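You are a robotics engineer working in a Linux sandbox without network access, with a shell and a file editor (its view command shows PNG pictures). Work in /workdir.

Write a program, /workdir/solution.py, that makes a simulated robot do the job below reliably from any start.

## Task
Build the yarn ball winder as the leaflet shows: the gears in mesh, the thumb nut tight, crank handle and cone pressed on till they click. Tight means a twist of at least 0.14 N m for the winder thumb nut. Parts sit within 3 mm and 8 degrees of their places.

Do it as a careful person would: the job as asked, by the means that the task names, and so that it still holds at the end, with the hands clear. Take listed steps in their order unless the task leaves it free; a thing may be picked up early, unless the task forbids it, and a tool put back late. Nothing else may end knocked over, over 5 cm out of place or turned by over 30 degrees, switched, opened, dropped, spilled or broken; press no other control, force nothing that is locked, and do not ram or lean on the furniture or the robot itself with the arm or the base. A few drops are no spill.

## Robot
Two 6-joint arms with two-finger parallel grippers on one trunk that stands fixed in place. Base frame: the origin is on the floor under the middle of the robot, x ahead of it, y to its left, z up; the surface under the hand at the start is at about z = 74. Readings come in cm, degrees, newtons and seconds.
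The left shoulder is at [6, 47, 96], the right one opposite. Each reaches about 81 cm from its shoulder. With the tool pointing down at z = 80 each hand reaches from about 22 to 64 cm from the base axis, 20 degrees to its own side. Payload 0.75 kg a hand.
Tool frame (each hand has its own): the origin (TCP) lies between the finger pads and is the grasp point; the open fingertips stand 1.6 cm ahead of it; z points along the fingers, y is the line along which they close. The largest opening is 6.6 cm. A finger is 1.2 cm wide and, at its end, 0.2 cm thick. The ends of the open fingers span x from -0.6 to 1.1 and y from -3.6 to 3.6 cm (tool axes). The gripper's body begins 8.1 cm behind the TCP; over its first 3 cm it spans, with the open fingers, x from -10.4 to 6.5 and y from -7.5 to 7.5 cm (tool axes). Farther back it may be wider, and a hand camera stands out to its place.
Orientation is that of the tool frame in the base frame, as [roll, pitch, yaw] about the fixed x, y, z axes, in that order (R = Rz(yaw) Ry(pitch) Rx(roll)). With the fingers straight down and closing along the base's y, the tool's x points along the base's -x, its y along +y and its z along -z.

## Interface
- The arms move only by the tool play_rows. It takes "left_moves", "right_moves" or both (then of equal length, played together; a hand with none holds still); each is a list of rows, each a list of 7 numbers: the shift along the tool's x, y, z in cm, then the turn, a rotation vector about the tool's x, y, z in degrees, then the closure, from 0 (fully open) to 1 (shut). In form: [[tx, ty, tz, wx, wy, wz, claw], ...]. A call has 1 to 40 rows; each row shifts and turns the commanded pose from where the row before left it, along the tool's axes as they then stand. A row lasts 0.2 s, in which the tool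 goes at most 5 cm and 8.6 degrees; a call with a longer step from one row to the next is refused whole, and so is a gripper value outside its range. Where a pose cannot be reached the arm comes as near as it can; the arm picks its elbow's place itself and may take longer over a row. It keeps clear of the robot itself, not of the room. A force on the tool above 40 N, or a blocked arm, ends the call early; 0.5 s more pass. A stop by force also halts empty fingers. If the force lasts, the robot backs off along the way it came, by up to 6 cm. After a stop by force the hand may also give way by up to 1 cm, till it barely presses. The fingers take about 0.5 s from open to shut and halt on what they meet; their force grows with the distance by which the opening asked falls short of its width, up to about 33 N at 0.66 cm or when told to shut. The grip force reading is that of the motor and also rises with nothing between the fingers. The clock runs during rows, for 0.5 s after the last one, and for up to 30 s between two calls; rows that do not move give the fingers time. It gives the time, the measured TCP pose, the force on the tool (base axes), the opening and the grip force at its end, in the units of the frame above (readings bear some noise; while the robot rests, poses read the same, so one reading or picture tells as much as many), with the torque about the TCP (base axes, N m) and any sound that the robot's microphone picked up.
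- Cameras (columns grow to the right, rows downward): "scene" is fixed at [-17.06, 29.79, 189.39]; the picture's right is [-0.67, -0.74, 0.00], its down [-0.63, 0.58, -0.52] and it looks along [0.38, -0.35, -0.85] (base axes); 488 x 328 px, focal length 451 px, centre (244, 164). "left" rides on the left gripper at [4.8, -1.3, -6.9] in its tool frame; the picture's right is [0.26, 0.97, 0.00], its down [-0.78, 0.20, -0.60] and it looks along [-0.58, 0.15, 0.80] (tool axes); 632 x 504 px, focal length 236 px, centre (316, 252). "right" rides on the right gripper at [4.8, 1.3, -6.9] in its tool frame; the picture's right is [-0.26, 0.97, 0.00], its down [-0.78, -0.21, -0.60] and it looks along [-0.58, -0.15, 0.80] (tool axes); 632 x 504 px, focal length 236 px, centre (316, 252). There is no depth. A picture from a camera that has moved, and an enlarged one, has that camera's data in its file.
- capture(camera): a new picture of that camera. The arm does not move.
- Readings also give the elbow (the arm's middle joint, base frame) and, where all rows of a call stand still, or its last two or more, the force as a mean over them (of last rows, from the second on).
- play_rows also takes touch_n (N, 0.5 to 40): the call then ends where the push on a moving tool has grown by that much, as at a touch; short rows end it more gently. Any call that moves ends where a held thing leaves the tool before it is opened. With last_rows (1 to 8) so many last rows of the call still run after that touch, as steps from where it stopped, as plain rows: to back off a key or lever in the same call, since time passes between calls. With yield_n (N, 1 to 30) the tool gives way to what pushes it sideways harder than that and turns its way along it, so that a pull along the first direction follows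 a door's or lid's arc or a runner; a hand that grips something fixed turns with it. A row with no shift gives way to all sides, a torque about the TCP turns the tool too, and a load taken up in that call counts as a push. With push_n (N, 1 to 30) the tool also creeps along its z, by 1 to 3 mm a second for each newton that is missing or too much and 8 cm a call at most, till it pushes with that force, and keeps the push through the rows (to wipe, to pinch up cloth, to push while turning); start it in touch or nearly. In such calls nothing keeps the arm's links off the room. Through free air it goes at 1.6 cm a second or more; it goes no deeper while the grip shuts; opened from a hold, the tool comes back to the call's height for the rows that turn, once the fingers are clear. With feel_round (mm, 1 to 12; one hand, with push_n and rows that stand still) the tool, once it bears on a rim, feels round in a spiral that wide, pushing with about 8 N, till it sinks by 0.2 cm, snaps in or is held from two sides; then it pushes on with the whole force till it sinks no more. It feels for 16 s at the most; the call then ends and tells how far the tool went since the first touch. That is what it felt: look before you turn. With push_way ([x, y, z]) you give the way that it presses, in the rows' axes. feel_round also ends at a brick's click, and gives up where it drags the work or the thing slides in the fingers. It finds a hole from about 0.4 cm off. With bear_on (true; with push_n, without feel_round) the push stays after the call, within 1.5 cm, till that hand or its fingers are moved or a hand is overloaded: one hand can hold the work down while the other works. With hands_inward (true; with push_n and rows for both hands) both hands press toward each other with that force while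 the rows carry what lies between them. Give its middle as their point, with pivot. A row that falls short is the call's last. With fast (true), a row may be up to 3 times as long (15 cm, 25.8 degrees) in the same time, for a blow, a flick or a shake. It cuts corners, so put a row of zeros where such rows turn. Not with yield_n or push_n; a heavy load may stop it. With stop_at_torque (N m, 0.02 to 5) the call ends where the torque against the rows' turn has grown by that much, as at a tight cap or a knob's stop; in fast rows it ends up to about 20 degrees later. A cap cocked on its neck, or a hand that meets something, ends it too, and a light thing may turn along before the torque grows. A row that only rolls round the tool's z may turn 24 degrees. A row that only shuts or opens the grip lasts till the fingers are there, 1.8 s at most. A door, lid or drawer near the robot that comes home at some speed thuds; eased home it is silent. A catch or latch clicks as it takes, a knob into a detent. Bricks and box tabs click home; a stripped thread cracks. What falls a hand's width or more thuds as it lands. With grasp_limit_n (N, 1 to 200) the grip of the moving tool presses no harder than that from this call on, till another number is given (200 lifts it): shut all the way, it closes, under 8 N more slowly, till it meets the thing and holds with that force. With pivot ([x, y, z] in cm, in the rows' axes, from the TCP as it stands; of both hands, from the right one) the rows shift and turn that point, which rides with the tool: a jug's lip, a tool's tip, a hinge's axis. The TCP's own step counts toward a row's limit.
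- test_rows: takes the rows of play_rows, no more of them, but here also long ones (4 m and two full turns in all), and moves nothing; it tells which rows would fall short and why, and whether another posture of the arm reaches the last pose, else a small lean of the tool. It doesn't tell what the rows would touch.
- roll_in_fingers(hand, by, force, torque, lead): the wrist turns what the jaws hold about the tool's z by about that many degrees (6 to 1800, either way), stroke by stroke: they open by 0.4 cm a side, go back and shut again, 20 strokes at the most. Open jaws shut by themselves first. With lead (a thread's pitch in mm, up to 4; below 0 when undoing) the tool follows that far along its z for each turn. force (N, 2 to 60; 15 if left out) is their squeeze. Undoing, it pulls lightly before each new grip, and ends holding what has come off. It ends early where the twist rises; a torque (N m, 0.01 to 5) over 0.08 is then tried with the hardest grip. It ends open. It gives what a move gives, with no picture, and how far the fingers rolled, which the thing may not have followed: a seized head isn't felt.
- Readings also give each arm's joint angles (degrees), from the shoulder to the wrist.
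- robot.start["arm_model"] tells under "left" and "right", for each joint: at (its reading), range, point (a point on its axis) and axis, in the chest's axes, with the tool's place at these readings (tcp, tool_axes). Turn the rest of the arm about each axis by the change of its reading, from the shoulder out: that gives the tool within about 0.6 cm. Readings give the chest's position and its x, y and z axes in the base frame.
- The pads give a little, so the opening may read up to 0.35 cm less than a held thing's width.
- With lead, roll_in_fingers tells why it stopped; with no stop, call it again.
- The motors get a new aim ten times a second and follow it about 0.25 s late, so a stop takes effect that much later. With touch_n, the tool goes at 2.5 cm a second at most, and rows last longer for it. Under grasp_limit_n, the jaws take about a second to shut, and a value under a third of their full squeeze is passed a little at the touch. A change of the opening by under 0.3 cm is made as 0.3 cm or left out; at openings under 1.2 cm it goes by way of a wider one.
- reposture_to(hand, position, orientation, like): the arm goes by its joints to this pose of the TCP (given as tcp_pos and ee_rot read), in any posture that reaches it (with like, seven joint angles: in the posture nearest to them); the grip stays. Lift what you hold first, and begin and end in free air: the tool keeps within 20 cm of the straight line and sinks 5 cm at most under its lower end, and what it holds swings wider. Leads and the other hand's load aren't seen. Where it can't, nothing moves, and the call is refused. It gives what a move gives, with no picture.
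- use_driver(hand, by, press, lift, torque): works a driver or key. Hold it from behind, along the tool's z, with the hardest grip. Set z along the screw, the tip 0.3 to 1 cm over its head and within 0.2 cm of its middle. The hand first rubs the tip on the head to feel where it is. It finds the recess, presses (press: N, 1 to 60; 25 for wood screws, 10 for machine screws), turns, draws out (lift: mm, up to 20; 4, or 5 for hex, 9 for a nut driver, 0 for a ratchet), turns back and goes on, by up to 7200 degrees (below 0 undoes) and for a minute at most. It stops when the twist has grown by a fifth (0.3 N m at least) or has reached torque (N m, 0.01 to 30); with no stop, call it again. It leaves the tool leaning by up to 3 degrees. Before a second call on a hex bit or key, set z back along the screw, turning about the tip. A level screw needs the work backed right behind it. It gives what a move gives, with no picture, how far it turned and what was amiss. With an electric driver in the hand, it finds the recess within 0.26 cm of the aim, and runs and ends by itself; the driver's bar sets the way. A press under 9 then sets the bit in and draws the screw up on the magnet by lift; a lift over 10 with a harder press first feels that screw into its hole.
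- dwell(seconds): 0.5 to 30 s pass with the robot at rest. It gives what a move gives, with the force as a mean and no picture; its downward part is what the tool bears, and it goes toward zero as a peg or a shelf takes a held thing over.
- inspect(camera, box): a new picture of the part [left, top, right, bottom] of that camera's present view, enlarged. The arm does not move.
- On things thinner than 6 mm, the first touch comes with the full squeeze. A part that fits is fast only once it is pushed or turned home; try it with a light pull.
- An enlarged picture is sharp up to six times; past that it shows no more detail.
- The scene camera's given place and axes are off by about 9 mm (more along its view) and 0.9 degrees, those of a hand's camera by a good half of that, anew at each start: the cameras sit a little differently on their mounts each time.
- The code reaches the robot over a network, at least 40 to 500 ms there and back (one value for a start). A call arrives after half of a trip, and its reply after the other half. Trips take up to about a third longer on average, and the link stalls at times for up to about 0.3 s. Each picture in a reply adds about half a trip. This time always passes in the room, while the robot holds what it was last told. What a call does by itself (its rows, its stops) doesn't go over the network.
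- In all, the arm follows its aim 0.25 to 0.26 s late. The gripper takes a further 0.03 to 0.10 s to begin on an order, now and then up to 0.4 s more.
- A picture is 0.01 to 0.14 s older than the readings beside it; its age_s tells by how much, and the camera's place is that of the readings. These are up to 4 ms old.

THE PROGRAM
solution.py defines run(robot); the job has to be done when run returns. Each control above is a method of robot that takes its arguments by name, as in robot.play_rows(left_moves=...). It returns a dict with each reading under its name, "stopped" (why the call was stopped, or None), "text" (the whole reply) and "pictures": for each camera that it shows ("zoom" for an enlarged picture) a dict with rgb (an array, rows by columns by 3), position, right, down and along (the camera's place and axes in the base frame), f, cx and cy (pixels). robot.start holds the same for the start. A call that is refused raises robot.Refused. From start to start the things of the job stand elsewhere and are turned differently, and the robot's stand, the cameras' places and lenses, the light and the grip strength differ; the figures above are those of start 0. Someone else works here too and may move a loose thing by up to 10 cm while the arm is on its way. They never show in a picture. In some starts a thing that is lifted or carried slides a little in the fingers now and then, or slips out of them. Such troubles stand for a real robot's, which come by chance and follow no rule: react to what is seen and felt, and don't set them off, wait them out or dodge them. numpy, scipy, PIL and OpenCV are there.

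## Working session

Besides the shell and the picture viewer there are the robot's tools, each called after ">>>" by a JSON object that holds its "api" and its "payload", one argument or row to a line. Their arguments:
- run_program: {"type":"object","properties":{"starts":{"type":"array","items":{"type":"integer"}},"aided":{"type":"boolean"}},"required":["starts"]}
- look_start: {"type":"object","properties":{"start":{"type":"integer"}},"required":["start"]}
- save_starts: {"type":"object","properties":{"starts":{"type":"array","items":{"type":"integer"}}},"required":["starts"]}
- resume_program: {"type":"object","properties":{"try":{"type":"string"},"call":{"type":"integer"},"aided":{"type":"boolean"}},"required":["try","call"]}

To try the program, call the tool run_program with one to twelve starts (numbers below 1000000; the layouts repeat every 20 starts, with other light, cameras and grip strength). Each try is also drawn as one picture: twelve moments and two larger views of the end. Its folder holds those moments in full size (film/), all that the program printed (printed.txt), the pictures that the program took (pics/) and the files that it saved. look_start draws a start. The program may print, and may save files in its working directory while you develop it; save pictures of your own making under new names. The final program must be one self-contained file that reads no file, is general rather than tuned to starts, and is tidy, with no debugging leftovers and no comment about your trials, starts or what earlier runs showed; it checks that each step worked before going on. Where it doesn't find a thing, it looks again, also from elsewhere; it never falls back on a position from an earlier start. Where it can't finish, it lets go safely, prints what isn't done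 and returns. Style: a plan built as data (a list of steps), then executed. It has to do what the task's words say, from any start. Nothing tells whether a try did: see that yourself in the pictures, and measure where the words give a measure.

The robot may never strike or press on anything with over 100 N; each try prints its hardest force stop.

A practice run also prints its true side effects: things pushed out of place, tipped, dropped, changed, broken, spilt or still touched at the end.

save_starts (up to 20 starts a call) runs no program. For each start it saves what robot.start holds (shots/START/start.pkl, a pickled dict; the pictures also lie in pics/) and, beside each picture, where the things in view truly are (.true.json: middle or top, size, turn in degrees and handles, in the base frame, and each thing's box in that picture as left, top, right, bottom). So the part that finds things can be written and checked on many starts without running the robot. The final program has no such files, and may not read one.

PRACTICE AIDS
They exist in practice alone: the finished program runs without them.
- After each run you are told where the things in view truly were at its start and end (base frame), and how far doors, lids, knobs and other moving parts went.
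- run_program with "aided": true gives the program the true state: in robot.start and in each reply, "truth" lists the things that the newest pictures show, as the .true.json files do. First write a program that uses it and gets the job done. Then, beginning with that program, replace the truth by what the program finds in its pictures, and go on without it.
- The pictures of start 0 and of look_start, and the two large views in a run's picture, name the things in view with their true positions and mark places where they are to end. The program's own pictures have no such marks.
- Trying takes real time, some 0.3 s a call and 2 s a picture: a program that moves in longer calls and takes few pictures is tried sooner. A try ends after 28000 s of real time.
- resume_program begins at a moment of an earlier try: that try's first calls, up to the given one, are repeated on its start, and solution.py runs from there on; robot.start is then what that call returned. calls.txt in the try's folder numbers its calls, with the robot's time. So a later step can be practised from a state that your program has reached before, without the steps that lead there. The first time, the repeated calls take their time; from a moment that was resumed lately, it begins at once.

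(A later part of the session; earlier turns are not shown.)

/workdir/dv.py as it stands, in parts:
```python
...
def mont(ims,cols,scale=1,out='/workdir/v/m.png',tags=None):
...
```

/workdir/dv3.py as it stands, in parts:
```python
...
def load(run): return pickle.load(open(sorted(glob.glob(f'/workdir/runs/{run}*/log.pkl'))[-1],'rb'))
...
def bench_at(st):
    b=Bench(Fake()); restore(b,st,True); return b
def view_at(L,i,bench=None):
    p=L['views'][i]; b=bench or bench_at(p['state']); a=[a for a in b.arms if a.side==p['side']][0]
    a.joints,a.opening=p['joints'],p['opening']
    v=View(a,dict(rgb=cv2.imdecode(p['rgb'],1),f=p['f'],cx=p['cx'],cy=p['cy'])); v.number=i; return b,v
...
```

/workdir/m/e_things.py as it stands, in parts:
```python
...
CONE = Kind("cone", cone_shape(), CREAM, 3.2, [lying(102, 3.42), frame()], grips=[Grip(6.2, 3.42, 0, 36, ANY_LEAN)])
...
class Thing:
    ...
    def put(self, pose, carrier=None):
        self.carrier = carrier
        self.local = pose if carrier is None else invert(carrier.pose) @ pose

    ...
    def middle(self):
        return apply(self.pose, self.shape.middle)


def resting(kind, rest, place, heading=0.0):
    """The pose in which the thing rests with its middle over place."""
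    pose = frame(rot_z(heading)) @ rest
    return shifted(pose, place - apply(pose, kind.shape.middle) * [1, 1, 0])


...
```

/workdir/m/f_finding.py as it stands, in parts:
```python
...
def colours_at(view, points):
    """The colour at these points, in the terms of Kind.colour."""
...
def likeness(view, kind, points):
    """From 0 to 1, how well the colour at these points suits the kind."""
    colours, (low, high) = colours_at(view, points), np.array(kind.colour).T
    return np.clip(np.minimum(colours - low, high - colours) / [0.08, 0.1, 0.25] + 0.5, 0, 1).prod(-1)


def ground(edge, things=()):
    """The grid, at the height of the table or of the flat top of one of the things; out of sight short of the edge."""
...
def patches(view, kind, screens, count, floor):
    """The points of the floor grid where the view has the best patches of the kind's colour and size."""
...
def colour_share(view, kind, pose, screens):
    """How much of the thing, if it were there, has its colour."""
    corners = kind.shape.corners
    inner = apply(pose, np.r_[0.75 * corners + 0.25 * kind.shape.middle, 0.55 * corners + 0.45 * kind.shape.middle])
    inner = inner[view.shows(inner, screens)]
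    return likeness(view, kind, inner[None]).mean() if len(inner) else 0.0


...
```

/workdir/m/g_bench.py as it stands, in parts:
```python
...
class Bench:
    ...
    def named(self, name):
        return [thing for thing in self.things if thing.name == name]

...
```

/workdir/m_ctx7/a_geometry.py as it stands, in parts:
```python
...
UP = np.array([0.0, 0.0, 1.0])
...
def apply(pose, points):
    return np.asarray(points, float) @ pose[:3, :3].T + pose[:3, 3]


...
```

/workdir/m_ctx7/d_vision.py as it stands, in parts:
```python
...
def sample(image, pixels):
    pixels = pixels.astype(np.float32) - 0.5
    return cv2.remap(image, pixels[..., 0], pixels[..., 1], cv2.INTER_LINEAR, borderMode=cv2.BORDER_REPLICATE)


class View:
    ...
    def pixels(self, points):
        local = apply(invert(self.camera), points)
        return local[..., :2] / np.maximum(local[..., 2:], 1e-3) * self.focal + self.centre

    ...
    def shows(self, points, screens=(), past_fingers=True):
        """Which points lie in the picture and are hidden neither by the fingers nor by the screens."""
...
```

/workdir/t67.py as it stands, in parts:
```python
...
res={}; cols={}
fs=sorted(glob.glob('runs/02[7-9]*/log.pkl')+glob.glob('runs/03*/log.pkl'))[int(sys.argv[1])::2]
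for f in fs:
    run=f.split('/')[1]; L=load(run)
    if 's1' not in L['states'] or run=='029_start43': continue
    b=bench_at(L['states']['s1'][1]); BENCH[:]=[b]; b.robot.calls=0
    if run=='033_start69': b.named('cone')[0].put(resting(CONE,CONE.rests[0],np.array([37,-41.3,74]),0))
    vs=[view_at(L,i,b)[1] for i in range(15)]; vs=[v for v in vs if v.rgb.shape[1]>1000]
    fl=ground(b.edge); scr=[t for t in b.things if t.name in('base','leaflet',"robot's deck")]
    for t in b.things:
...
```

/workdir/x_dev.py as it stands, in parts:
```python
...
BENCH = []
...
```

```bash
cd /workdir; cat m/j_handling.py m/k_fastening.py m/l_steps.py m/w_plan.py
```

```text
# ---------------------------------------------------------------- measuring close up

SEEN, FAINTLY_SEEN = 0.36, 0.28
NUT_COLLAR = Shape().lathe([(0.7, 0.05), (0.7, 1.2)], outline=0).ring(0.76, 0)


def turned(part, turns):
    """The part's pose turned about its middle by each of the rotation vectors (degrees)."""
    return [twist(np.r_[0, 0, 0, turn * DEG], part.middle) @ part.pose for turn in turns]


def spins_of(part):
    """The turns about its own axis (degrees) by which a toothed part may have crept."""
    return (0, -4, 4, 8) if part.kind in TOOTHED else (0,)


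def best_fit(views, kind, starts, weight, screens):
    """The best fit from any of the starts; one that is reversed from the first has to be clearly better."""
    fits = [fit(views, kind.shape, start, weight, screens, slack=0.3) for start in starts]
    best = max(fits, key=lambda found: found.score + 0.04 * found.pose[:3, 2] @ starts[0][:3, 2])
    return best._replace(pose=best_twin(views, kind, best.pose, screens, loyalty=3))


def spun(kind, pose):
    """The pose, turned about its own axis over the pitch of the thing's teeth."""
    return [pose @ frame(rot_z(spin - kind.spins[2])) for spin in kind.spins] if kind in TOOTHED else [pose]


def by_collar(view, pose, screens):
    """The nut's pose or its reverse, by whether the face that the camera sees has the faint collar."""
    facing = unit(view.eye - pose[:3, 3]) @ pose[:3, 2]
    collar_seen = pose if facing < 0 else end_for_end(NUT, pose)
    agreement = agreement_in(view, NUT_COLLAR, collar_seen, screens, faint=0.1)
    if abs(facing) < 0.5 or len(agreement) < 16 or 0.2 < agreement.mean() < 0.35:
        return pose
    return pose if (facing < 0) == (agreement.mean() > 0.3) else end_for_end(NUT, pose)


def measure_loose(bench, part, reach):
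    """Measures a part that should lie within reach of its known place, though perhaps the other way round."""
    kind, view, screens = part.kind, look(bench.arm, surroundings(part, reach)), bench.others(part)
    lies = abs(part.pose[2, 2]) < 0.7
    headings = range(-12, 13, 4) if lies or kind is GUIDE else [0]
    poses = [pose for other in turned(part, np.outer(headings, UP)) for pose in spun(kind, other)]
    starts = [part.pose] + search(view, part.shape, poses, reach, screens)[:3]
    if kind is CRANK and lies:
        starts += search(view, part.shape, [end_for_end(kind, pose) for pose in poses], reach, screens)[:2]
    found = best_fit([view], kind, starts, rest_weight(kind, part.pose, 0.4), screens)
    note("loose", part, found)
    if found.score < SEEN:
        bench.lose(part)
        raise Setback(f"the {part.name} is not where it was")
    pose = by_collar(view, found.pose, screens) if kind is NUT else found.pose
    part.put(levelled(kind, surfaced(view, kind, pose)))


def measure_held(bench):
    """Measures how the part sits in the fingers, where it may have slid or swung; returns the view."""
    arm, part = bench.arm, bench.arm.held
    view, closing = look(arm, surroundings(part, 1.3)), arm.pose[:3, 1]
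    across, askew = np.cross(part.pose[:3, 2], closing), np.arcsin(part.pose[:3, 2] @ closing) / DEG
    straighter = np.linspace(0, -askew, int(abs(askew) / 6) + 1) if abs(askew) < 60 else [0]
    against_pads = np.r_[0, 0, 0, across] / (0.7 * DEG if abs(askew) < 6 else 4 * DEG)
    fits = []
    for swings, reach, enough in ((range(-18, 19, 6), 0.8, 0.5), (range(-64, 65, 8), 1.8, 0)):
        turns = [swing * closing + angle * unit(across) for swing in swings for angle in straighter]
        poses = [pose @ frame(rot_z(spin * DEG)) for pose in turned(part, turns) for spin in spins_of(part)]
        starts = [part.pose] + search(view, part.shape, poses, reach, level=False)[:3]
        fits.append(best_fit([view], part.kind, starts, spread(0.3, 5) + np.outer(against_pads, against_pads),
                             bench.others(part)))
        if fits[-1].score > enough:
            break
    found = fits[-1] if fits[-1].score > fits[0].score + 0.08 else fits[0]
    note("held", part, found)
    if found.score > FAINTLY_SEEN:
        part.put(found.pose, arm)
    return view


def measure_winder(bench, close_view):
    """Measures how the gears on the base are turned, and then the base together with them."""
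    base, whole = bench.base, base_shape()
    views = [look(bench.arm, surroundings(base, 0.5)), close_view]
    gears = [thing for thing in bench.things if thing.fitted and thing.kind in (LARGE_GEAR, SMALL_GEAR)]
    for gear in gears:
        riders = [thing for thing in bench.things if thing.carrier is gear and thing.kind is CRANK]
        shape = Shape().add(gear.shape, frame())
        for rider in riders:
            shape.add(rider.shape, rider.local)
        found = best_fit(views, gear.kind._replace(shape=shape), spun(gear.kind, gear.pose),
                         spread(0.15, (0.3, 0.3, 5)), bench.others(gear, *riders))
        note("gear", gear, found)
        if found.score > SEEN and found.count > 30:
            gear.local = frame(rot_z(heading_of(invert(base.pose) @ found.pose)), gear.local[:3, 3])
        whole.add(gear.shape, gear.local)
    found = fit(views, whole, base.pose, spread(0.15, 0.3), bench.others(base, *gears), bench.home, slack=0.3)
    note("base", base, found)
    base.put(found.pose)


def put_on_seat(bench, part, height):
    """Notes that the part stands on the axis of its seat at that height."""
    host = bench.named(part.seat.host)[0]
    turn = rot_z(heading_of(invert(host.pose) @ part.pose))
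    part.put(host.pose @ frame(turn, part.seat.place + height * UP), host)


def height_over_seat(bench, part):
    """Measures how far above its place a part on the winder is, from elsewhere if need be."""
    arm, seat, screens = bench.arm, part.seat, bench.others(part)
    put_on_seat(bench, part, seat.catch)
    for vantage in [None, *varied(arm, vantages(bench, arm, part.middle, 18), 2)]:
        if vantage is not None:
            bench.travel(arm, vantage)
        view = look(arm, surroundings(part, 1.5))
        measure_winder(bench, view)
        starts = [part.pose @ frame(rot_z(spin * DEG), (0, 0, height - seat.catch))
                  for height in np.arange(0, seat.depth, 0.1) for spin in spins_of(part)]
        starts.sort(key=lambda pose: -agreement_in(view, part.shape, pose, screens).sum())
        found = best_fit([view], part.kind, starts[:5], spread((0.05, 0.05, 0.5), (1, 1, 5)), screens)
        height = found.pose[2, 3] - part.pose[2, 3] + seat.catch
        note("over", part, found, height)
        if found.score > SEEN and height > -0.35:
            part.put(found.pose)
            put_on_seat(bench, part, height)
            return height
    bench.lose(part)
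    raise Setback(f"the {part.name} does not sit on the winder as it should")


# ---------------------------------------------------------------- taking and leaving parts

EMPTY = 0.7
HOPS = [0.06 * np.sqrt(n) * rot_z(2.4 * n)[0] for n in (0, 0, *range(1, 15))]


def take(bench, move):
    """Closes in on the part, looking again on the way, grips it and lifts it free."""
    arm, part = move.arm, move.part
    planned = part.pose @ move.grasp
    part.tried.append(planned)
    bench.travel(arm, backed(planned, STAND_OFFS[0]))
    arm.grip(move.opening)
    for stand_off, reach in zip(STAND_OFFS, (1.5, 0.6)):
        arm.settle(backed(part.pose @ move.grasp, stand_off), within=0.3)
        measure_loose(bench, part, reach)
        drift = difference(part.pose @ move.grasp, planned, planned[:3, 3])
        if np.linalg.norm(drift[:3]) > 1.2 or np.linalg.norm(drift[3:]) > 12 * DEG:
            raise Setback(f"the {part.name} lies otherwise than it did")
    tool = part.pose @ move.grasp
    arm.settle(tool, within=0.12, tries=3, step=0.6)
    note("arrive", arm.pose[:3, 3] - tool[:3, 3])
    if np.linalg.norm((arm.pose - tool)[:3, 3]) > 0.7:
        raise Setback(f"the fingers are held up near the {part.name}")
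    arm.grip(0)
    note("grip", arm.opening, move.width)
    if not max(move.width - 0.6, EMPTY) < arm.opening < move.opening - 0.25:
        raise Setback(f"the fingers have missed the {part.name}")
    part.put(part.pose, arm)
    arm.held, part.tried = part, []
    lift_free(arm)
    measure_held(bench)


def lift_free(arm):
    arm.glide(shifted(arm.pose, UP * (lift_of(arm.held) + 0.5)), step=0.4, must=True)
    arm.held.seat = None


def bring(arm, pose, **how):
    """Settles the hand so that the part which it holds has this pose."""
    arm.settle(pose @ invert(arm.held.local), arm.held.local[:3, 3], **how)


def let_go(arm, opening):
    arm.follow([arm.joints])
    arm.held.put(arm.held.pose)
    arm.held = None
    arm.grip(opening)


def withdraw(bench):
    """Draws the hand back along its fingers: by 4 cm, or further where that is free. If it is backed up, it rises."""
    arm = bench.arm
    tools = np.array([backed(arm.pose, by) for by in (4, 6, 8)] + [shifted(arm.pose, 4 * UP)])
    room = bench.room(tools, hand_points(round(arm.opening, 1)))
    free = (room > 0) & (joint_room(joints_for(arm.shoulder, tools)) > 0)
    backed_up = room[0] < min(room[-1], 0) - 0.5
    arm.glide(tools[-1 if backed_up else np.cumprod(free[1:3]).sum()], step=0.6, must=True)


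def set_down(bench, move):
    """Puts the held part on the table."""
    arm, part = move.arm, move.part
    above = shifted(move.goal, UP * rise_at(None))
    bench.travel(arm, above @ invert(part.local))
    measure_held(bench)
    bring(arm, above, within=0.2)
    arm.glide(shifted(move.goal, -0.3 * UP) @ invert(part.local), step=0.25)
    note("down", part.pose[:3, 3] - move.goal[:3, 3], difference(part.pose, move.goal, part.middle)[3:] / DEG)
    let_go(arm, move.opening)
    part.put(move.goal)
    part.halts, part.misses = part.halts + 1, 0
    withdraw(bench)
    measure_loose(bench, part, 1.0)


def seated_pose(bench, move):
    """Of the poses that the part may have on its seat, the one nearest to the move's goal."""
    return max(seated_poses(bench, move.seat), key=lambda pose: np.trace(pose[:3, :3].T @ move.goal[:3, :3]))


def goal_in_view(bench, move):
    """Measures the held part and the winder in the same picture; returns the seated pose."""
    measure_winder(bench, measure_held(bench))
    return seated_pose(bench, move)


def line_up(bench, move, aside):
    """Holds the part just above the way in to its seat, but for aside; returns the pose that it then aims at."""
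    arm, part = move.arm, move.part
    for _ in range(4):
        goal = shifted(goal_in_view(bench, move), aside)
        above = shifted(goal, UP * rise_at(move.seat))
        miss = difference(above, part.pose, part.pose[:3, 3])
        note("miss", miss[:3], miss[3:] / DEG)
        if np.linalg.norm(miss[:3]) < 0.35 and np.linalg.norm(miss[3:]) < 1.5 * DEG:
            break
        if np.linalg.norm(miss[3:]) > 15 * DEG:
            raise Setback(f"the {part.name} has swung in the fingers")
        bring(arm, above, within=0.08, step=0.5)
    bring(arm, shifted(goal, UP * (move.seat.depth + 0.35)), within=0.08, tries=3, step=0.2)
    if np.linalg.norm((part.pose - goal)[:2, 3]) > 1:
        raise Setback(f"the {part.name} does not come over its place")
    note("lined", part.pose[:3, 3] - goal[:3, 3])
    return goal


def lower(bench, move, goal, height, step):
    """Lowers the held part to that height over the goal; returns the height at which it is then seen."""
    arm, part = move.arm, move.part
    arm.glide(shifted(goal, UP * height) @ invert(part.local), step)
    goal = goal_in_view(bench, move)
    note("lower", height, part.pose[:3, 3] - goal[:3, 3], difference(part.pose, goal, goal[:3, 3])[3:] / DEG, arm.reply[arm.side + "_wrist_force"])
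    return part.pose[2, 3] - goal[2, 3]


def insert(bench, move):
    """Finds the way in, in hops; lowers the part as far as it slides by itself, and lets go of it."""
    arm, part, seat = move.arm, move.part, move.seat
    travel = seat.depth - seat.catch
    part.seat = seat
    bench.travel(arm, shifted(move.goal, UP * rise_at(seat)) @ invert(part.local))
    part.misses += 1
    for either in bench.arms:
        either.heard = ""
    for hop in HOPS:
        goal = line_up(bench, move, hop)
        if lower(bench, move, goal, seat.depth - 0.65, 0.1) < seat.depth - min(0.26, 0.4 * travel):
            break
        arm.glide(shifted(arm.pose, UP * HOVER), step=0.3)
    else:
        raise Setback(f"the {part.name} does not find its way in")
    if travel > 0.65 and lower(bench, move, seated_pose(bench, move), seat.catch - 0.2, 0.2) > seat.depth - 0.7:
        raise Setback(f"the {part.name} does not slide on")
    let_go(arm, move.opening)
    withdraw(bench)


def perform(bench, move):
    """Does the next half of a move: the taking, or, with the part in hand, the leaving."""
    note("move", move.part, move.arm.side, "held" if move.arm.held else "take", "seat" if move.seat else "table", round(lean_of(move.part.pose @ move.grasp)), round(lean_of(move.goal @ move.grasp)), float(move.cost), float(move.opening), move.part.middle, move.goal[:3, 3], round(tilt_of(move.goal) / DEG))
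    if move.arm.held is None:
        take(bench, move)
    elif move.seat:
        insert(bench, move)
    else:
        set_down(bench, move)


def put_on(bench, kind, seat):
    """Sees to it that a part of this kind stands on the seat, as far down as it slides by itself; returns it."""
    for _ in range(12):
        if bench.lost or not bench.loose(kind):
            seek_missing(bench)
        parts = bench.loose(kind)
        if not parts:
            raise Setback(f"the {kind.name} is nowhere to be seen")
        for part in parts:
            if part.seat is seat and height_over_seat(bench, part) < seat.catch + 0.3:
                return part
        perform(bench, choose_move(bench, parts, seat))
    raise Setback(f"the {kind.name} does not get to its place")


def recover(bench):
    """Gets the hand free after a setback. It keeps a part that it still holds."""
    arm, part = bench.arm, bench.arm.held
    arm.anchor()
    low = arm.pose[2, 3] < HIGH_FLOOR + 5
    if part:
        if part.seat and np.linalg.norm((part.middle - seat_place(bench, part.seat))[:2]) > 3:
            part.seat = None
        arm.grip(0)
        if arm.opening > EMPTY:
            return lift_free(arm) if low or part.seat else None
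        let_go(arm, 3)
        if not part.seat:
            bench.lose(part)
    elif arm.claw == 1:
        arm.grip(arm.opening + 1)
    if low:
        withdraw(bench)


# ---------------------------------------------------------------- fastening

NUT_OPENING = 3.8
NUT_TORQUE = 0.28
ROLL_STIFFNESS = 0.15 / DEG
FINGERTIP = np.array([0.35, 0, 1.6])


def over_nut(arm, nut, roll):
    """The upright tool pose in which the wrist, at this roll, turns about the nut's axis."""
    tool = frame(rot_y(np.pi), nut.pose[:3, 3] + 2.05 * UP)
    return tool @ frame(rot_z(roll - arm.joints_at(tool)[5]))


def clear_stroke(bench, nut):
    """The first and last roll of the longest stroke in which the hand touches nothing."""
    rolls = np.arange(-150, 151, 10) * DEG
    clear = bench.room(np.array([over_nut(bench.arm, nut, roll) for roll in rolls]), hand_points(NUT_OPENING),
                       [nut, *bench.named(LARGE_GEAR.name)]) > 0.3
    stretches = np.split(np.arange(len(rolls)), np.flatnonzero(np.diff(clear)) + 1)
    longest = max(stretches, key=lambda stretch: clear[stretch].sum())
    return rolls[longest[0]], rolls[longest[-1]]


def holds_torque(arm):
    """Turns on, a little at a time; returns whether the twist rises well above that of a tight nut."""
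    for _ in range(14):
        arm.roll(2.5 * DEG, 1.3 * DEG)
        by_lag = (arm.order[5] - arm.joints[5]) * ROLL_STIFFNESS
        by_motor = arm.reply[arm.side + "_ft_torque"][2]
        note("torque", by_lag, by_motor, arm.joints[5] / DEG)
        if min(by_lag, by_motor) > 0.7 * NUT_TORQUE and by_lag + by_motor > 2 * NUT_TORQUE:
            return True
    return False


def screw_down(bench, nut):
    """Runs the nut down its thread stroke by stroke, and tightens it."""
    arm, height, stopped = bench.arm, nut.local[2, 3] - nut.seat.place[2], False
    first, last = clear_stroke(bench, nut)
    for _ in range(int(9 * 2 * np.pi / (last - first + 0.1)) + 3):
        tool = over_nut(arm, nut, first)
        if np.linalg.norm((arm.pose - tool)[:3, 3]) > 1:
            bench.travel(arm, backed(tool, 3))
            arm.grip(NUT_OPENING)
        arm.settle(tool, within=0.1, tries=3, step=0.6)
        arm.grip(0)
        if abs(arm.opening - 2.7) > 0.4:
            raise Setback("the fingers have missed the thumb nut")
        if height > nut.seat.catch - 0.15:
            arm.glide(shifted(arm.pose, -0.15 * UP))
        tight = (stopped or height < 0.05) and holds_torque(arm)
        stopped = not tight and arm.roll(last - arm.joints[5], 8 * DEG, stop_at_torque=0.1)
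        note("stroke", height, tight, stopped, arm.joints[5] / DEG, arm.opening)
        arm.grip(NUT_OPENING)
        if stopped:
            arm.anchor()
        if tight:
            return withdraw(bench)
        arm.roll(first - arm.joints[5], 22 * DEG)
        height = height_over_seat(bench, nut)
    raise Setback("the thumb nut does not come tight")


def top_of(part):
    return apply(part.pose, UP * part.shape.corners[:, 2].max())


def pressing_way(bench, part):
    """The arm that can best press on top of the part, and its pose with the shut fingertips at the origin."""
    hands = np.array([hand_pose((0, 0, 0), heading, tilt) @ frame(place=-FINGERTIP)
                      for heading in range(-180, 180, 15) for tilt in range(-32, 33, 8)])
    stations = [shifted(hands, top_of(part) + by * UP) for by in (-0.3, 3)]
    costs = crowding(bench, stations, hand_points(0), [part]) + lean_cost(hands, 15)
    costs = np.array([costs + stations_cost(arm, stations)[0] for arm in bench.arms])
    if not np.isfinite(costs.min()):
        raise Setback(f"no hand can press on the {part.name}")
    arm, hand = np.unravel_index(costs.argmin(), costs.shape)
    return bench.arms[arm], hands[hand]


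def has_clicked(bench):
    return any(word in arm.heard for arm in bench.arms for word in ("snap", "click"))


def press_home(bench, part):
    """Presses on top of the part with the shut fingertips, harder and harder, till it clicks."""
    arm, hand = pressing_way(bench, part)
    bench.travel(arm, shifted(hand, top_of(part) + 3 * UP))
    height_over_seat(bench, part)
    bench.travel(arm, shifted(hand, top_of(part) + 3 * UP))
    arm.grip(0)
    arm.settle(shifted(hand, top_of(part) + 0.5 * UP), FINGERTIP, within=0.1, tries=3)
    arm.glide(shifted(hand, top_of(part) - 0.2 * UP), step=0.2)
    for force in (8, 12, 15, 18, 21, 24, 27, 30, 30):
        arm.push(force)
        off = apply(arm.pose, FINGERTIP) - top_of(part)
        note("push", force, off, arm.heard, arm.reply["stopped"])
        if has_clicked(bench) or arm.reply["stopped"] or off[2] < -1.2:
            break
    arm.anchor()
    arm.glide(shifted(hand, top_of(part) + 5 * UP), step=0.6)
    arm.grip(4)
    if not has_clicked(bench):
        raise Setback(f"the {part.name} has not clicked")


# ---------------------------------------------------------------- the steps

def make_room(bench):
    """Moves aside the parts that lie on the base, or that the growing winder would touch or shut in."""
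    for _ in range(10):
        if bench.lost:
            seek_missing(bench)
        move = clearing_move(bench, [step.arguments for step in PLAN if step.arguments])
        if move is None:
            return
        perform(bench, move)


def count_as_fitted(bench, part):
    put_on_seat(bench, part, 0)
    part.fitted = True


def slide_on(bench, kind, seat):
    count_as_fitted(bench, put_on(bench, kind, seat))


def screw_on(bench, kind, seat):
    nut = put_on(bench, kind, seat)
    screw_down(bench, nut)
    if height_over_seat(bench, nut) > 0.3:
        raise Setback("the thumb nut has jammed too high up")
    count_as_fitted(bench, nut)


def press_on(bench, kind, seat):
    part = put_on(bench, kind, seat)
    if not has_clicked(bench):
        press_home(bench, part)
    count_as_fitted(bench, part)


def clear_hands(bench):
    """Puts down whatever is still held, and takes both hands away."""
    arm, part = bench.arm, bench.arm.held
    if part:
        move = move_aside(bench, part)
        if move:
            set_down(bench, move)
        else:
            drop = TABLE - apply(part.pose, part.shape.corners)[:, 2].min()
            arm.glide(shifted(arm.pose, drop * UP), step=0.3)
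            let_go(arm, arm.opening + 1)
            withdraw(bench)
    bench.travel(arm, PARKING[arm.side])


# ---------------------------------------------------------------- the plan

Step = namedtuple("Step", "title action arguments", defaults=((),))

PLAN = [
    Step("find the base and the parts", survey),
    Step("make room around the base", make_room),
    Step("spacer on the plain axle", slide_on, (SPACER, Seat("base", (*PLAIN_AXLE, DECK), 4.17, any_turn))),
    Step("spacer on the threaded axle", slide_on, (SPACER, Seat("base", (*THREADED_AXLE, DECK), 5.1, any_turn))),
    Step("large gear on the threaded axle", slide_on,
         (LARGE_GEAR, Seat("base", (*THREADED_AXLE, DECK + 1), 4.1, pin_outwards))),
    Step("small gear on the plain axle, in mesh", slide_on,
         (SMALL_GEAR, Seat("base", (*PLAIN_AXLE, DECK + 1), 3.17, in_mesh))),
    Step("thumb nut screwed on tight", screw_on,
         (NUT, Seat("base", (*THREADED_AXLE, DECK + 3.87), 1.23, any_turn, catch=0.83, lean=6))),
    Step("crank handle pressed on to the large gear's pin", press_on,
         (CRANK, Seat("large gear", (*CRANK_PIN, 1.2), 2.2, any_turn, catch=0.12))),
    Step("cone pressed on to the small gear", press_on,
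         (CONE, Seat("small gear", (0, 0, 2.15), 1.85, any_turn, catch=0.2))),
    Step("yarn guide in its slot", slide_on, (GUIDE, Seat("base", (*MORTISE, DECK), 1.6, either_way))),
]
LAST_STEP = Step("hands clear", clear_hands)
TRIES = 10


def carry_out(bench, step, after_setback=False):
    """Does the step, trying again after each setback; returns whether it got done."""
    for _ in range(TRIES):
        try:
            if after_setback:
                recover(bench)
            step.action(bench, *step.arguments)
            return True
        except (Setback, bench.robot.Refused, np.linalg.LinAlgError) as setback:
            print(f"{step.title}: {setback}")
            note("SETBACK", str(setback)[:150])
            after_setback = True
    return False


def run(robot):
    bench = Bench(robot)
    left = list(PLAN)
    while left and carry_out(bench, left[0]):
        left.pop(0)
    if not carry_out(bench, LAST_STEP, after_setback=bool(left)):
        left.append(LAST_STEP)
    print("Not done: " + "; ".join(step.title for step in left) if left else "The winder is built.")
```

```bash
cd /workdir; cat x_dev.py x_main.py x_drop.py; cat t33.py t63.py dv3.py; cat nt.sh ev.sh mkres.py
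```

```text
# ================= development only
import pickle, time, traceback, base64, zlib
LOG = []
SEATS = [step.arguments for step in PLAN if step.arguments]
np.set_printoptions(precision=2, suppress=True, linewidth=200)
_View_init = View.__init__
TRUTH = {}
def _view_init(self, arm, picture):
    _View_init(self, arm, picture)
    if not getattr(arm.robot, 'is_dev', False): return
    self.number = len(LOG)
    rgb = np.asarray(picture['rgb']).clip(0, 255).astype(np.uint8)
    LOG.append(dict(side=arm.side, joints=arm.joints, opening=arm.opening, errors=arm.errors, f=picture['f'], cx=picture['cx'], cy=picture['cy'], call=arm.robot.calls,
                    rgb=cv2.imencode('.jpg', rgb, [1, 95, cv2.IMWRITE_JPEG_SAMPLING_FACTOR, cv2.IMWRITE_JPEG_SAMPLING_FACTOR_444])[1],
                    state=state_of(BENCH[0]) if BENCH else None, truth=arm.robot.truth))
View.__init__ = _view_init
BENCH = []
KINDS = {k: v for k, v in globals().items() if isinstance(v, Kind)}
def state_of(bench):
    ids = {id(t): i for i, t in enumerate(bench.things)}; ids.update({id(a): a.side for a in bench.arms}); ids[id(None)] = None
    return dict(things=[dict(kind=[k for k, v in KINDS.items() if v is t.kind][0], local=t.local, pose=t.pose, fitted=t.fitted, seat=[i for i, (k, s) in enumerate(SEATS) if s is t.seat], carrier=ids.get(id(t.carrier))) for t in bench.things], home=bench.home, edge=bench.edge, floor=bench.floor, arm=bench.arms.index(bench.arm),
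                arms=[dict({k: getattr(a, k) for k in ('errors', 'falling', 'claw', 'order', 'given_mount', 'shoulder', 'joints', 'opening')}, lag=a.lag.copy(), held=ids.get(id(a.held))) for a in bench.arms])
def restore(bench, st, offline=False):
    bench.things = [Thing(KINDS[t['kind']], t['local']) for t in st['things']]
    arms = {a.side: a for a in bench.arms}
    for th, t in zip(bench.things, st['things']):
        th.fitted = t['fitted']; th.seat = SEATS[t['seat'][0]][1] if t.get('seat') else None; c = t['carrier']
        th.carrier = None if c is None else arms[c] if isinstance(c, str) else bench.things[c]
    bench.arm = bench.arms[st.get('arm', 0)]; bench.home = st['home']; bench.floor = st['floor']; bench.edge = st.get('edge') or (st['home'][0, 3] - 22.5 if st['home'] is not None else None); bench.base = (bench.named('base') or [None])[0]
    for a, d in zip(bench.arms, st['arms']):
        for k, v in d.items():
            if offline or k not in ('joints', 'opening'): setattr(a, k, v)
        a.held = None if d['held'] is None else bench.things[d['held']]
class DevRobot:
    is_dev = True
    def __init__(self, robot, calls=0):
        self.r = robot; self.start = robot.start; self.Refused = robot.Refused; self.calls = calls; self.truth = robot.start.get('truth'); self.trace = []
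    def __getattr__(self, name):
        f = getattr(self.r, name)
        def call(**kw):
            self.calls += 1
            r = f(**kw)
            if r.get('truth'): self.truth = [t for t in r['truth'] if 'size' in t]
            if name not in ('inspect', 'capture'): self.trace.append((self.calls, name, kw, {k: v for k, v in r.items() if k not in ('pictures', 'truth')}))
            return r
        return call
STATES = {}
def mark(bench, name):
    STATES[name] = (bench.robot.calls, state_of(bench))
def dump(bench):
    pickle.dump(dict(views=LOG, states=STATES, trace=bench.robot.trace, lens={s: {k: (v if k != 'rgb' else np.shape(v)) for k, v in bench.robot.start['pictures'][s].items()} for s in ('left', 'right')}), open('log.pkl', 'wb')); open('notes.txt', 'w').write('\n'.join(NOTES))
def note(tag, *a):
    out = []
    for x in a:
        if isinstance(x, Thing): th = x; out.append(x.name)
        elif isinstance(x, Fit):
            d = difference(x.pose, th.pose, th.middle); out.append(f"s{x.score:.2f} n{x.count} d{d[:3]} {np.round(d[3:]/DEG,1)}")
        elif isinstance(x, float): out.append(f"{x:.2f}")
        else: out.append(str(np.round(x, 2)) if isinstance(x, (np.ndarray, list)) else str(x))
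    b = BENCH[0] if BENCH else None
    if VERBOSE[0]: print(f"c{b.robot.calls if b else 0} v{len(LOG)-1} {tag}", *out)
    NOTES.append(f"c{b.robot.calls if b else 0} v{len(LOG)-1} {tag} " + ' '.join(out))
VERBOSE = [True]; NOTES = []
def begin(robot):
    """A bench, restored from the embedded state if there is one."""
    st = globals().get('RESUME')
    if st is None:
        bench = Bench(DevRobot(robot)); BENCH.append(bench); return bench
    st = pickle.loads(zlib.decompress(base64.b64decode(st)))
    dev = DevRobot(robot, st['calls']); dev.start = dict(robot.start, pictures={s: dict(p, rgb=np.zeros(p['rgb'], np.uint8)) for s, p in st['lens'].items()})
    if 'left_tcp_pos' not in dev.start: dev.start = dict(robot.dwell(seconds=0.5), pictures=dev.start['pictures']); dev.calls += 1
    bench = Bench(dev); BENCH.append(bench); restore(bench, st['state']); return bench

def run(robot):
    bench = begin(robot); VERBOSE[0] = False
    first = globals().get('FIRST', 0); t0 = time.time(); left = list(PLAN[first:globals().get('UNTIL', 99)])
    import io, contextlib
    out = io.StringIO()
    try:
        with contextlib.redirect_stdout(out):
            while left:
                mark(bench, f"s{PLAN.index(left[0])}"); note("STEP", left[0].title)
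                if not carry_out(bench, left[0], after_setback=bool(globals().get('SETBACK')) and left[0] is PLAN[first]): break
                left.pop(0)
            mark(bench, 'end')
            carry_out(bench, LAST_STEP, after_setback=bool(left))
    except Exception:
        traceback.print_exc(file=__import__('sys').stdout, limit=-3)
    print([l.split(": ")[-1][:40] for l in out.getvalue().split("\n")][:14], 'LEFT', len(left), 'calls', bench.robot.calls, 'views', len(LOG), 'cpu', round(time.process_time()), 'MB', __import__('resource').getrusage(0).ru_maxrss // 1024)
    dump(bench)

_go = Bench.go
DROPPED = set(); DICE = []
def _dropping_go(self, arm, goal):
    if not DICE: DICE.append(np.random.default_rng(int(abs(sum(self.robot.start['left_tcp_pos'])) * 100 + np.sum(self.robot.start['pictures']['left']['rgb'][::50, ::50]))))
    rng = DICE[0]
    if arm.held and arm.held.name not in DROPPED and rng.random() < 0.3:
        DROPPED.add(arm.held.name)
        corners = self.route(arm, arm.pose, goal, moving_points(round(arm.opening, 1), arm.held, arm.held.local), [arm.held], ALL_WAYS)
        if corners is not None:
            path = eased(corners, 3 * DEG); k = max(2, int(len(path) * rng.uniform(0.15, 0.7)))
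            arm.follow(path[:k], rest=0); at = arm.held.middle
            arm.grip(arm.opening + 0.8); arm.grip(0)
            note("DROP", arm.held, at); raise Setback("dropped " + arm.held.name[:6])
    return _go(self, arm, goal)
Bench.go = _dropping_go
from dv3 import *
import dv3,re
VERBOSE[0]=False
def lost_state(run,i):
    L=load(run); b=bench_at(L['views'][i]['state']); BENCH[:]=[b]; b.robot.calls=0; return L,b
if __name__=='__main__':
  for f in sorted(glob.glob('runs/02[46]*/notes.txt')):
    run=f.split('/')[1]; L=None
    for line in open(f):
        m=re.match(r'c\d+ v(\d+) loose thumb nut s([\d.]+)',line)
        if not m: continue
        L=L or load(run); i=int(m[1]); b,v=view_at(L,i); BENCH[:]=[b]; b.robot.calls=0
        part=b.named('thumb nut')[0]; sc=[]
        for flip in (0,1):
            poses=[p@twist(np.r_[0,0,0,np.pi*flip,0,0],part.shape.middle) for p in spun(NUT,part.pose)]
            st=search(v,part.shape,poses,1.0,b.others(part))[:3]
            sc.append(best_fit([v],NUT,st,rest_weight(NUT,part.pose,.4),b.others(part)).score if st else 0)
        print(run,i,m[2],np.round(sc,2),end=' | ')
    print()
from t33 import *
run=sys.argv[1]; idx=eval(sys.argv[2]); kind=eval(sys.argv[3])
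L,b=lost_state(run,idx[-1]); views=[view_at(L,i,b)[1] for i in idx]; b.mirages=[]
t0=time.time(); ims=[]; seen=[]
for f in candidates(b,views,kind,True):
    m=apply(f.pose,kind.shape.middle)
    if f.merit>0.42 and not any(np.linalg.norm(m-s)<.3 and abs(f.merit-q)<.03 for s,q in seen):
        seen.append((m,f.merit))
        per=[]
        for v in views:
            if v.shows(apply(f.pose,kind.shape.corners),b.things).mean()>.4:
                g=fit([v],kind.shape,f.pose,spread((0.3,0.3,0.1),(0.5,0.5,2)),b.things,slack=.3); per.append(f"{g.score:.2f}>{all_round(v,kind.shape,g.pose,b.things):.2f}/{g.count}/{colour_share(v,kind,g.pose,b.things):.1f}")
        print(f"{time.time()-t0:.0f}s {f.merit:.2f}",m,round(tilt_of(f.pose)/DEG),per[:6])
import glob,pickle,sys,time,copy
exec(''.join(open(f).read() for f in sorted(glob.glob('/workdir/m/[a-w]_*.py')))+open('/workdir/x_dev.py').read())
from dv import mont
def load(run): return pickle.load(open(sorted(glob.glob(f'/workdir/runs/{run}*/log.pkl'))[-1],'rb'))
class Fake:
    class Refused(Exception): pass
    def __init__(s,lens=None):
        s.start=pickle.load(open('/workdir/shots/0/start.pkl','rb'))
def bench_at(st):
    b=Bench(Fake()); restore(b,st,True); return b
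def view_at(L,i,bench=None):
    p=L['views'][i]; b=bench or bench_at(p['state']); a=[a for a in b.arms if a.side==p['side']][0]
    a.joints,a.opening=p['joints'],p['opening']
    v=View(a,dict(rgb=cv2.imdecode(p['rgb'],1),f=p['f'],cx=p['cx'],cy=p['cy'])); v.number=i; return b,v
def overlay(v,things,k=1,screens=None):
    img=cv2.resize(v.rgb,None,fx=k,fy=k,interpolation=cv2.INTER_CUBIC)
    for t in things:
        if len(t.shape.points)+len(t.shape.flanks)==0: continue
        for u in v.edges(t.shape,t.pose,[o for o in (things if screens is None else screens) if o is not t])[1]: cv2.circle(img,tuple((((u*k)-.5)*16).astype(int)),14,(0,255,0),-1,cv2.LINE_AA,4)
    cv2.putText(img,str(getattr(v,'number','')),(4,22),0,.7,(255,255,0),2)
    return img
def show(run,idx,cols=3,scale=.66,later=0,plain=False):
    L=load(run); ims=[]
    for i in idx:
        i%=len(L['views']); st=L['views'][min(i+later,len(L['views'])-1)]['state'] if later<99 else list(L['states'].values())[-1][1]
        b,v=view_at(L,i,bench_at(st)); ims.append(overlay(v,[] if plain else b.things))
    mont(ims,cols,scale)
if __name__=='__main__':
    show(sys.argv[1],eval(sys.argv[2]),*map(eval,sys.argv[3:]))
#!/bin/bash
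# nt.sh run from to  -> notes of a stretch
grep -v " gear \(large\|small\)\| base base" /workdir/runs/$1*/notes.txt | sed -n "/STEP $2/,/STEP ${3:-zzz}/p" | sed 's/  */ /g;s/\[ /[/g;s/ \]/]/g' | cut -c1-${4:-130}
#!/bin/bash
# ev.sh run from to -> events
grep -E "STEP|SETBACK|found|move |DROP" /workdir/runs/$1*/notes.txt | sed -n "/${2:-STEP}/,/${3:-zzzz}/p" | sed 's/  */ /g;s/\[ /[/g;s/ \]/]/g;s/move //' | cut -c1-${4:-150}
# usage: mkres.py run mark -> x_state.py
import sys,pickle,glob,zlib,base64
d=sorted(glob.glob(f'/workdir/runs/{sys.argv[1]}*/log.pkl'))[-1]; L=pickle.load(open(d,'rb'))
if len(sys.argv)<3: print({k:v[0] for k,v in L['states'].items()}); sys.exit()
m=sys.argv[2]
calls,state=(L['views'][int(m[1:])]['call'],L['views'][int(m[1:])]['state']) if m[0]=='v' else L['states'][m]
open('x_state.py','w').write("\nRESUME = %r\n"%base64.b64encode(zlib.compress(pickle.dumps(dict(calls=calls,state=state,lens=L['lens'])))).decode())
print(d.split('/')[-2],'call',calls)
```

```bash
cd /workdir; cp -r m m_ctx8; ./ev.sh 033_start69 | head -40; cat > t70.py <<'E'
from t33 import *
run='033_start69'; L=load(run)
b=bench_at(L['states']['s1'][1]); BENCH[:]=[b]; b.robot.calls=0
print([(t.name,t.middle.round(1)) for t in b.things], b.edge)
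vs=[view_at(L,i,b)[1] for i in range(15)]; vs=[v for v in vs if v.rgb.shape[1]>1000]
fl=ground(b.edge); scr=[t for t in b.things if t.name in('base','leaflet',"robot's deck")]
ims=[]
for v in vs[:4]:
    print(v.number,[p[:2] for p in patches(v,CONE,scr,5,fl)])
    cells=fl+UP*2
    like=likeness(v,CONE,cells)*v.shows(cells.reshape(-1,3),scr).reshape(cells.shape[:2])
    img=sample(v.rgb,v.pixels(cells))
    ims+= [img[::-1,::-1].copy(), np.dstack([like[::-1,::-1]*255]*3).astype(np.uint8)]
mont(ims,4,1)
E
python t70.py
```

```text
c0 v-1 STEP find the base and the parts
c58 v26 found large gear 0.90 [56.36 -32.39 75.7] 0.00
c58 v26 found holder 0.77 [59.19 3.57 75.6] 0.00
c58 v26 found yarn guide 0.93 [58.09 6.36 79.75] 0.00
c58 v26 found small gear 0.92 [32.13 0.15 76.] 0.00
c58 v26 found spacer 1.00 [61.97 15.84 74.5] 0.00
c58 v26 found spacer 0.80 [41.95 -4.82 74.5] 0.00
c58 v26 found thumb nut 0.93 [57.55 -19.78 74.61] 0.00
c58 v26 found crank handle 0.82 [42.8 -3.25 75.54] 111.02
c83 v34 found cone 0.65 [71.82 -21.31 78.2] 133.78
c83 v34 STEP make room around the base
c83 v34 crank handle right take table 21 27 24.46 2.52 [42.8 -3.25 75.54] [37.22 -29.12 74.79] 87
c96 v37 STEP spacer on the plain axle
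c96 v37 SETBACK there is no way to the spacer
c99 v37 SETBACK there is no way to the spacer
c102 v37 SETBACK there is no way to the spacer
c105 v37 SETBACK there is no way to the spacer
c108 v37 SETBACK there is no way to the spacer
c111 v37 SETBACK there is no way to the spacer
c114 v37 SETBACK there is no way to the spacer
c117 v37 SETBACK there is no way to the spacer
c120 v37 SETBACK there is no way to the spacer
c123 v37 SETBACK there is no way to the spacer
[("robot's deck", array([-0.8,  0. , 82. ])), ('base', array([ 48.6, -12.3,  77.5])), ('leaflet', array([77.8, -1.7, 87.3])), ('large gear', array([ 56.4, -32.4,  75.7])), ('holder', array([59.2,  3.6, 75.6])), ('yarn guide', array([58.1,  6.4, 79.8])), ('small gear', array([32.1,  0.1, 76. ])), ('spacer', array([62. , 15.8, 74.5])), ('spacer', array([42. , -4.8, 74.5])), ('thumb nut', array([ 57.5, -19.8,  74.6])), ('crank handle', array([42.8, -3.3, 75.5])), ('cone', array([ 71.8, -21.3,  78.2]))] 25.5
0 [array([ 38.75, -25.25]), array([ 50.  , -42.75]), array([ 38.75, -45.  ]), array([ 35.  , -10.75]), array([ 38.75, -30.  ])]
2 [array([ 39.75, -13.75]), array([ 68.75, -21.  ]), array([ 39.75, -26.25]), array([ 38.5, -44. ]), array([ 41.  , -30.75])]
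4 [array([ 69. , -20.5]), array([66.5 , 10.25]), array([ 50.75, -41.  ]), array([67.5, -1. ]), array([68.  , -7.75])]
6 [array([ 39.  , -12.25]), array([ 39.5 , -25.25]), array([66.25,  8.  ]), array([ 40.25, -30.  ]), array([ 48.5, -40. ])]
```

View /workdir/v/m.png

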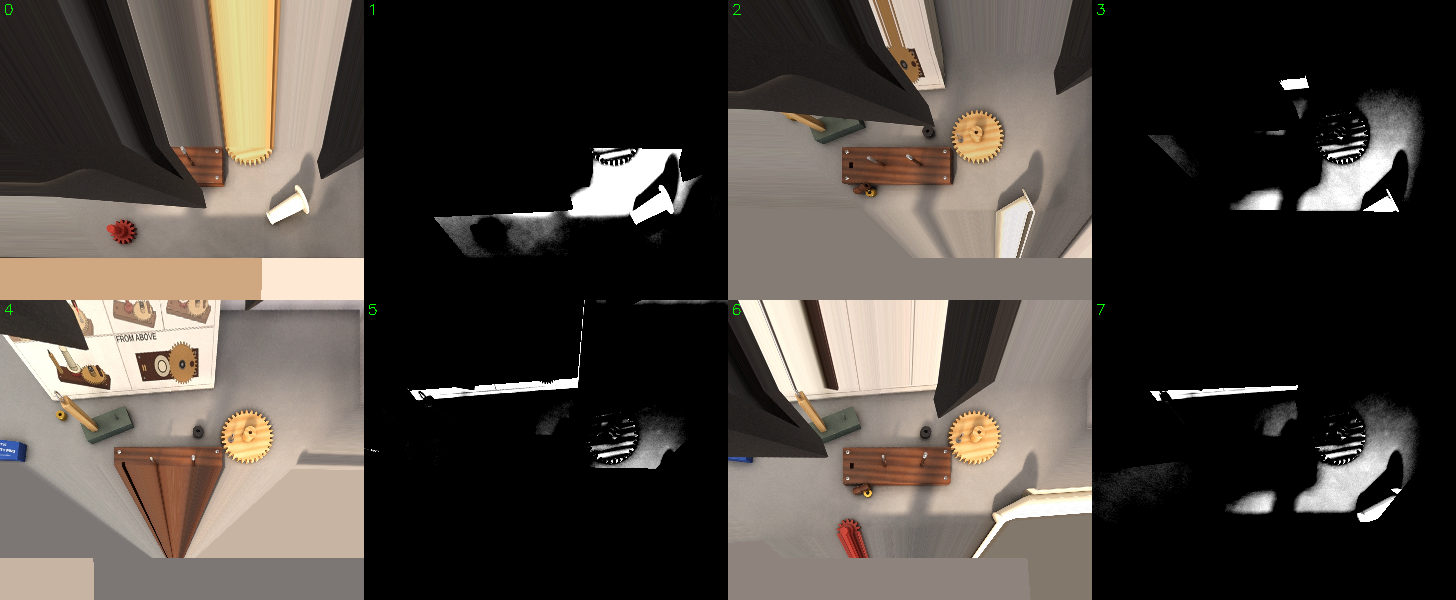

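```bash
cd /workdir; cat > t71.py <<'E'
from t33 import *
import t33
res={}
fs=sorted(glob.glob('runs/02[7-9]*/log.pkl')+glob.glob('runs/03*/log.pkl'))[int(sys.argv[1])::2]
def mk(lo,soft):
    def likeness(view, kind, points):
        colours, (low, high) = colours_at(view, points), np.array(((-0.2, 0.14), (-0.17, 0.35), (lo, 3))).T
        return np.clip(np.minimum(colours - low, high - colours) / [0.08, 0.1, soft] + 0.5, 0, 1).prod(-1)
    return likeness
opts=[(0.15,0.25),(0.35,0.6),(0.45,0.8),(0.3,0.5)]
for f in fs:
    run=f.split('/')[1]; L=load(run)
    if 's1' not in L['states'] or run=='029_start43': continue
    b=bench_at(L['states']['s1'][1]); BENCH[:]=[b]; b.robot.calls=0
    if run=='033_start69': b.named('cone')[0].put(resting(CONE,CONE.rests[0],np.array([37,-41.3,74]),0))
    vs=[view_at(L,i,b)[1] for i in range(15)]; vs=[v for v in vs if v.rgb.shape[1]>1000]
    fl=ground(b.edge); sc=[t for t in b.things if t.name in('base','leaflet',"robot's deck")]
    t=b.named('cone')[0]; out=[]
    for o in opts:
        dv3.__dict__['likeness']=mk(*o)
        n=sum(any(np.linalg.norm((p-t.middle)[:2])<0.6*CONE.size+1.3 for p in patches(v,CONE,sc,3,fl)) for v in vs)
        shown=[v for v in vs if v.shows(apply(t.pose,t.shape.corners),sc).mean()>.7]
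        share=np.mean([colour_share(v,t.kind,t.pose,sc) for v in shown]) if shown else -1
        out.append(f"{n}:{share:.2f}")
    print(run[9:],len(shown),*out)
E
(python t71.py 0 > /tmp/a.txt &  python t71.py 1 > /tmp/b.txt; wait); paste /tmp/a.txt /tmp/b.txt
```

```text
27 2 5:0.91 5:0.67 5:0.50 5:0.78	32 2 3:0.88 3:0.48 3:0.36 3:0.57
34 1 3:0.92 3:0.54 3:0.40 3:0.65	35 3 6:0.83 6:0.48 6:0.36 6:0.58
36 1 2:0.88 2:0.48 2:0.36 2:0.58	37 2 4:0.90 4:0.53 4:0.39 4:0.63
38 4 4:0.76 4:0.43 4:0.32 4:0.52	39 2 2:0.86 2:0.44 2:0.33 2:0.52
30 3 3:0.66 3:0.33 3:0.25 3:0.40	31 2 3:0.90 3:0.52 3:0.39 3:0.63
32 2 3:0.88 3:0.48 3:0.36 3:0.58	33 2 2:0.85 2:0.44 2:0.33 2:0.53
37 2 4:0.91 4:0.53 4:0.39 4:0.63	46 2 2:0.85 2:0.46 2:0.35 2:0.55
49 3 4:0.94 4:0.65 4:0.49 4:0.77	40 4 5:0.95 5:0.69 5:0.52 5:0.82
41 2 2:0.90 3:0.69 3:0.52 3:0.79	42 3 4:0.91 4:0.54 4:0.41 4:0.65
52 2 2:0.91 2:0.63 2:0.47 2:0.74	44 3 3:0.74 3:0.39 3:0.29 3:0.47
45 4 4:0.92 4:0.57 4:0.43 4:0.68	54 1 2:0.92 3:0.69 3:0.52 3:0.82
48 2 2:0.85 2:0.46 2:0.35 2:0.56	47 2 4:0.87 4:0.58 4:0.43 4:0.69
51 2 3:0.94 3:0.61 3:0.45 3:0.73	50 3 3:0.68 3:0.34 3:0.25 3:0.40
63 2 4:0.83 3:0.52 3:0.40 3:0.61	53 2 3:0.90 2:0.55 2:0.41 2:0.65
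56 1 2:0.86 2:0.43 2:0.33 2:0.52	55 3 6:0.91 5:0.62 5:0.46 5:0.73
58 3 3:0.85 4:0.53 4:0.40 3:0.63	57 4 3:0.90 3:0.50 3:0.37 3:0.60
60 4 4:0.94 5:0.65 5:0.49 5:0.78	59 2 2:0.83 2:0.39 2:0.30 2:0.47
62 3 4:0.91 4:0.58 4:0.44 4:0.70	61 2 2:0.94 2:0.69 2:0.52 2:0.82
65 4 4:0.93 4:0.66 4:0.49 4:0.76	64 3 3:0.80 3:0.47 3:0.36 3:0.57
67 2 3:0.92 3:0.69 3:0.52 3:0.80	66 2 2:0.86 2:0.42 2:0.31 2:0.50
69 2 0:0.42 4:0.36 4:0.28 3:0.38	68 2 2:0.83 2:0.44 2:0.33 2:0.53
71 2 3:0.83 3:0.44 3:0.33 3:0.52	70 3 3:0.70 3:0.33 3:0.25 3:0.40
73 2 2:0.91 2:0.58 2:0.44 2:0.66	72 2 4:0.90 3:0.62 3:0.46 3:0.71
75 4 5:0.85 5:0.49 5:0.37 5:0.58	74 1 2:0.93 2:0.65 2:0.48 2:0.77
```

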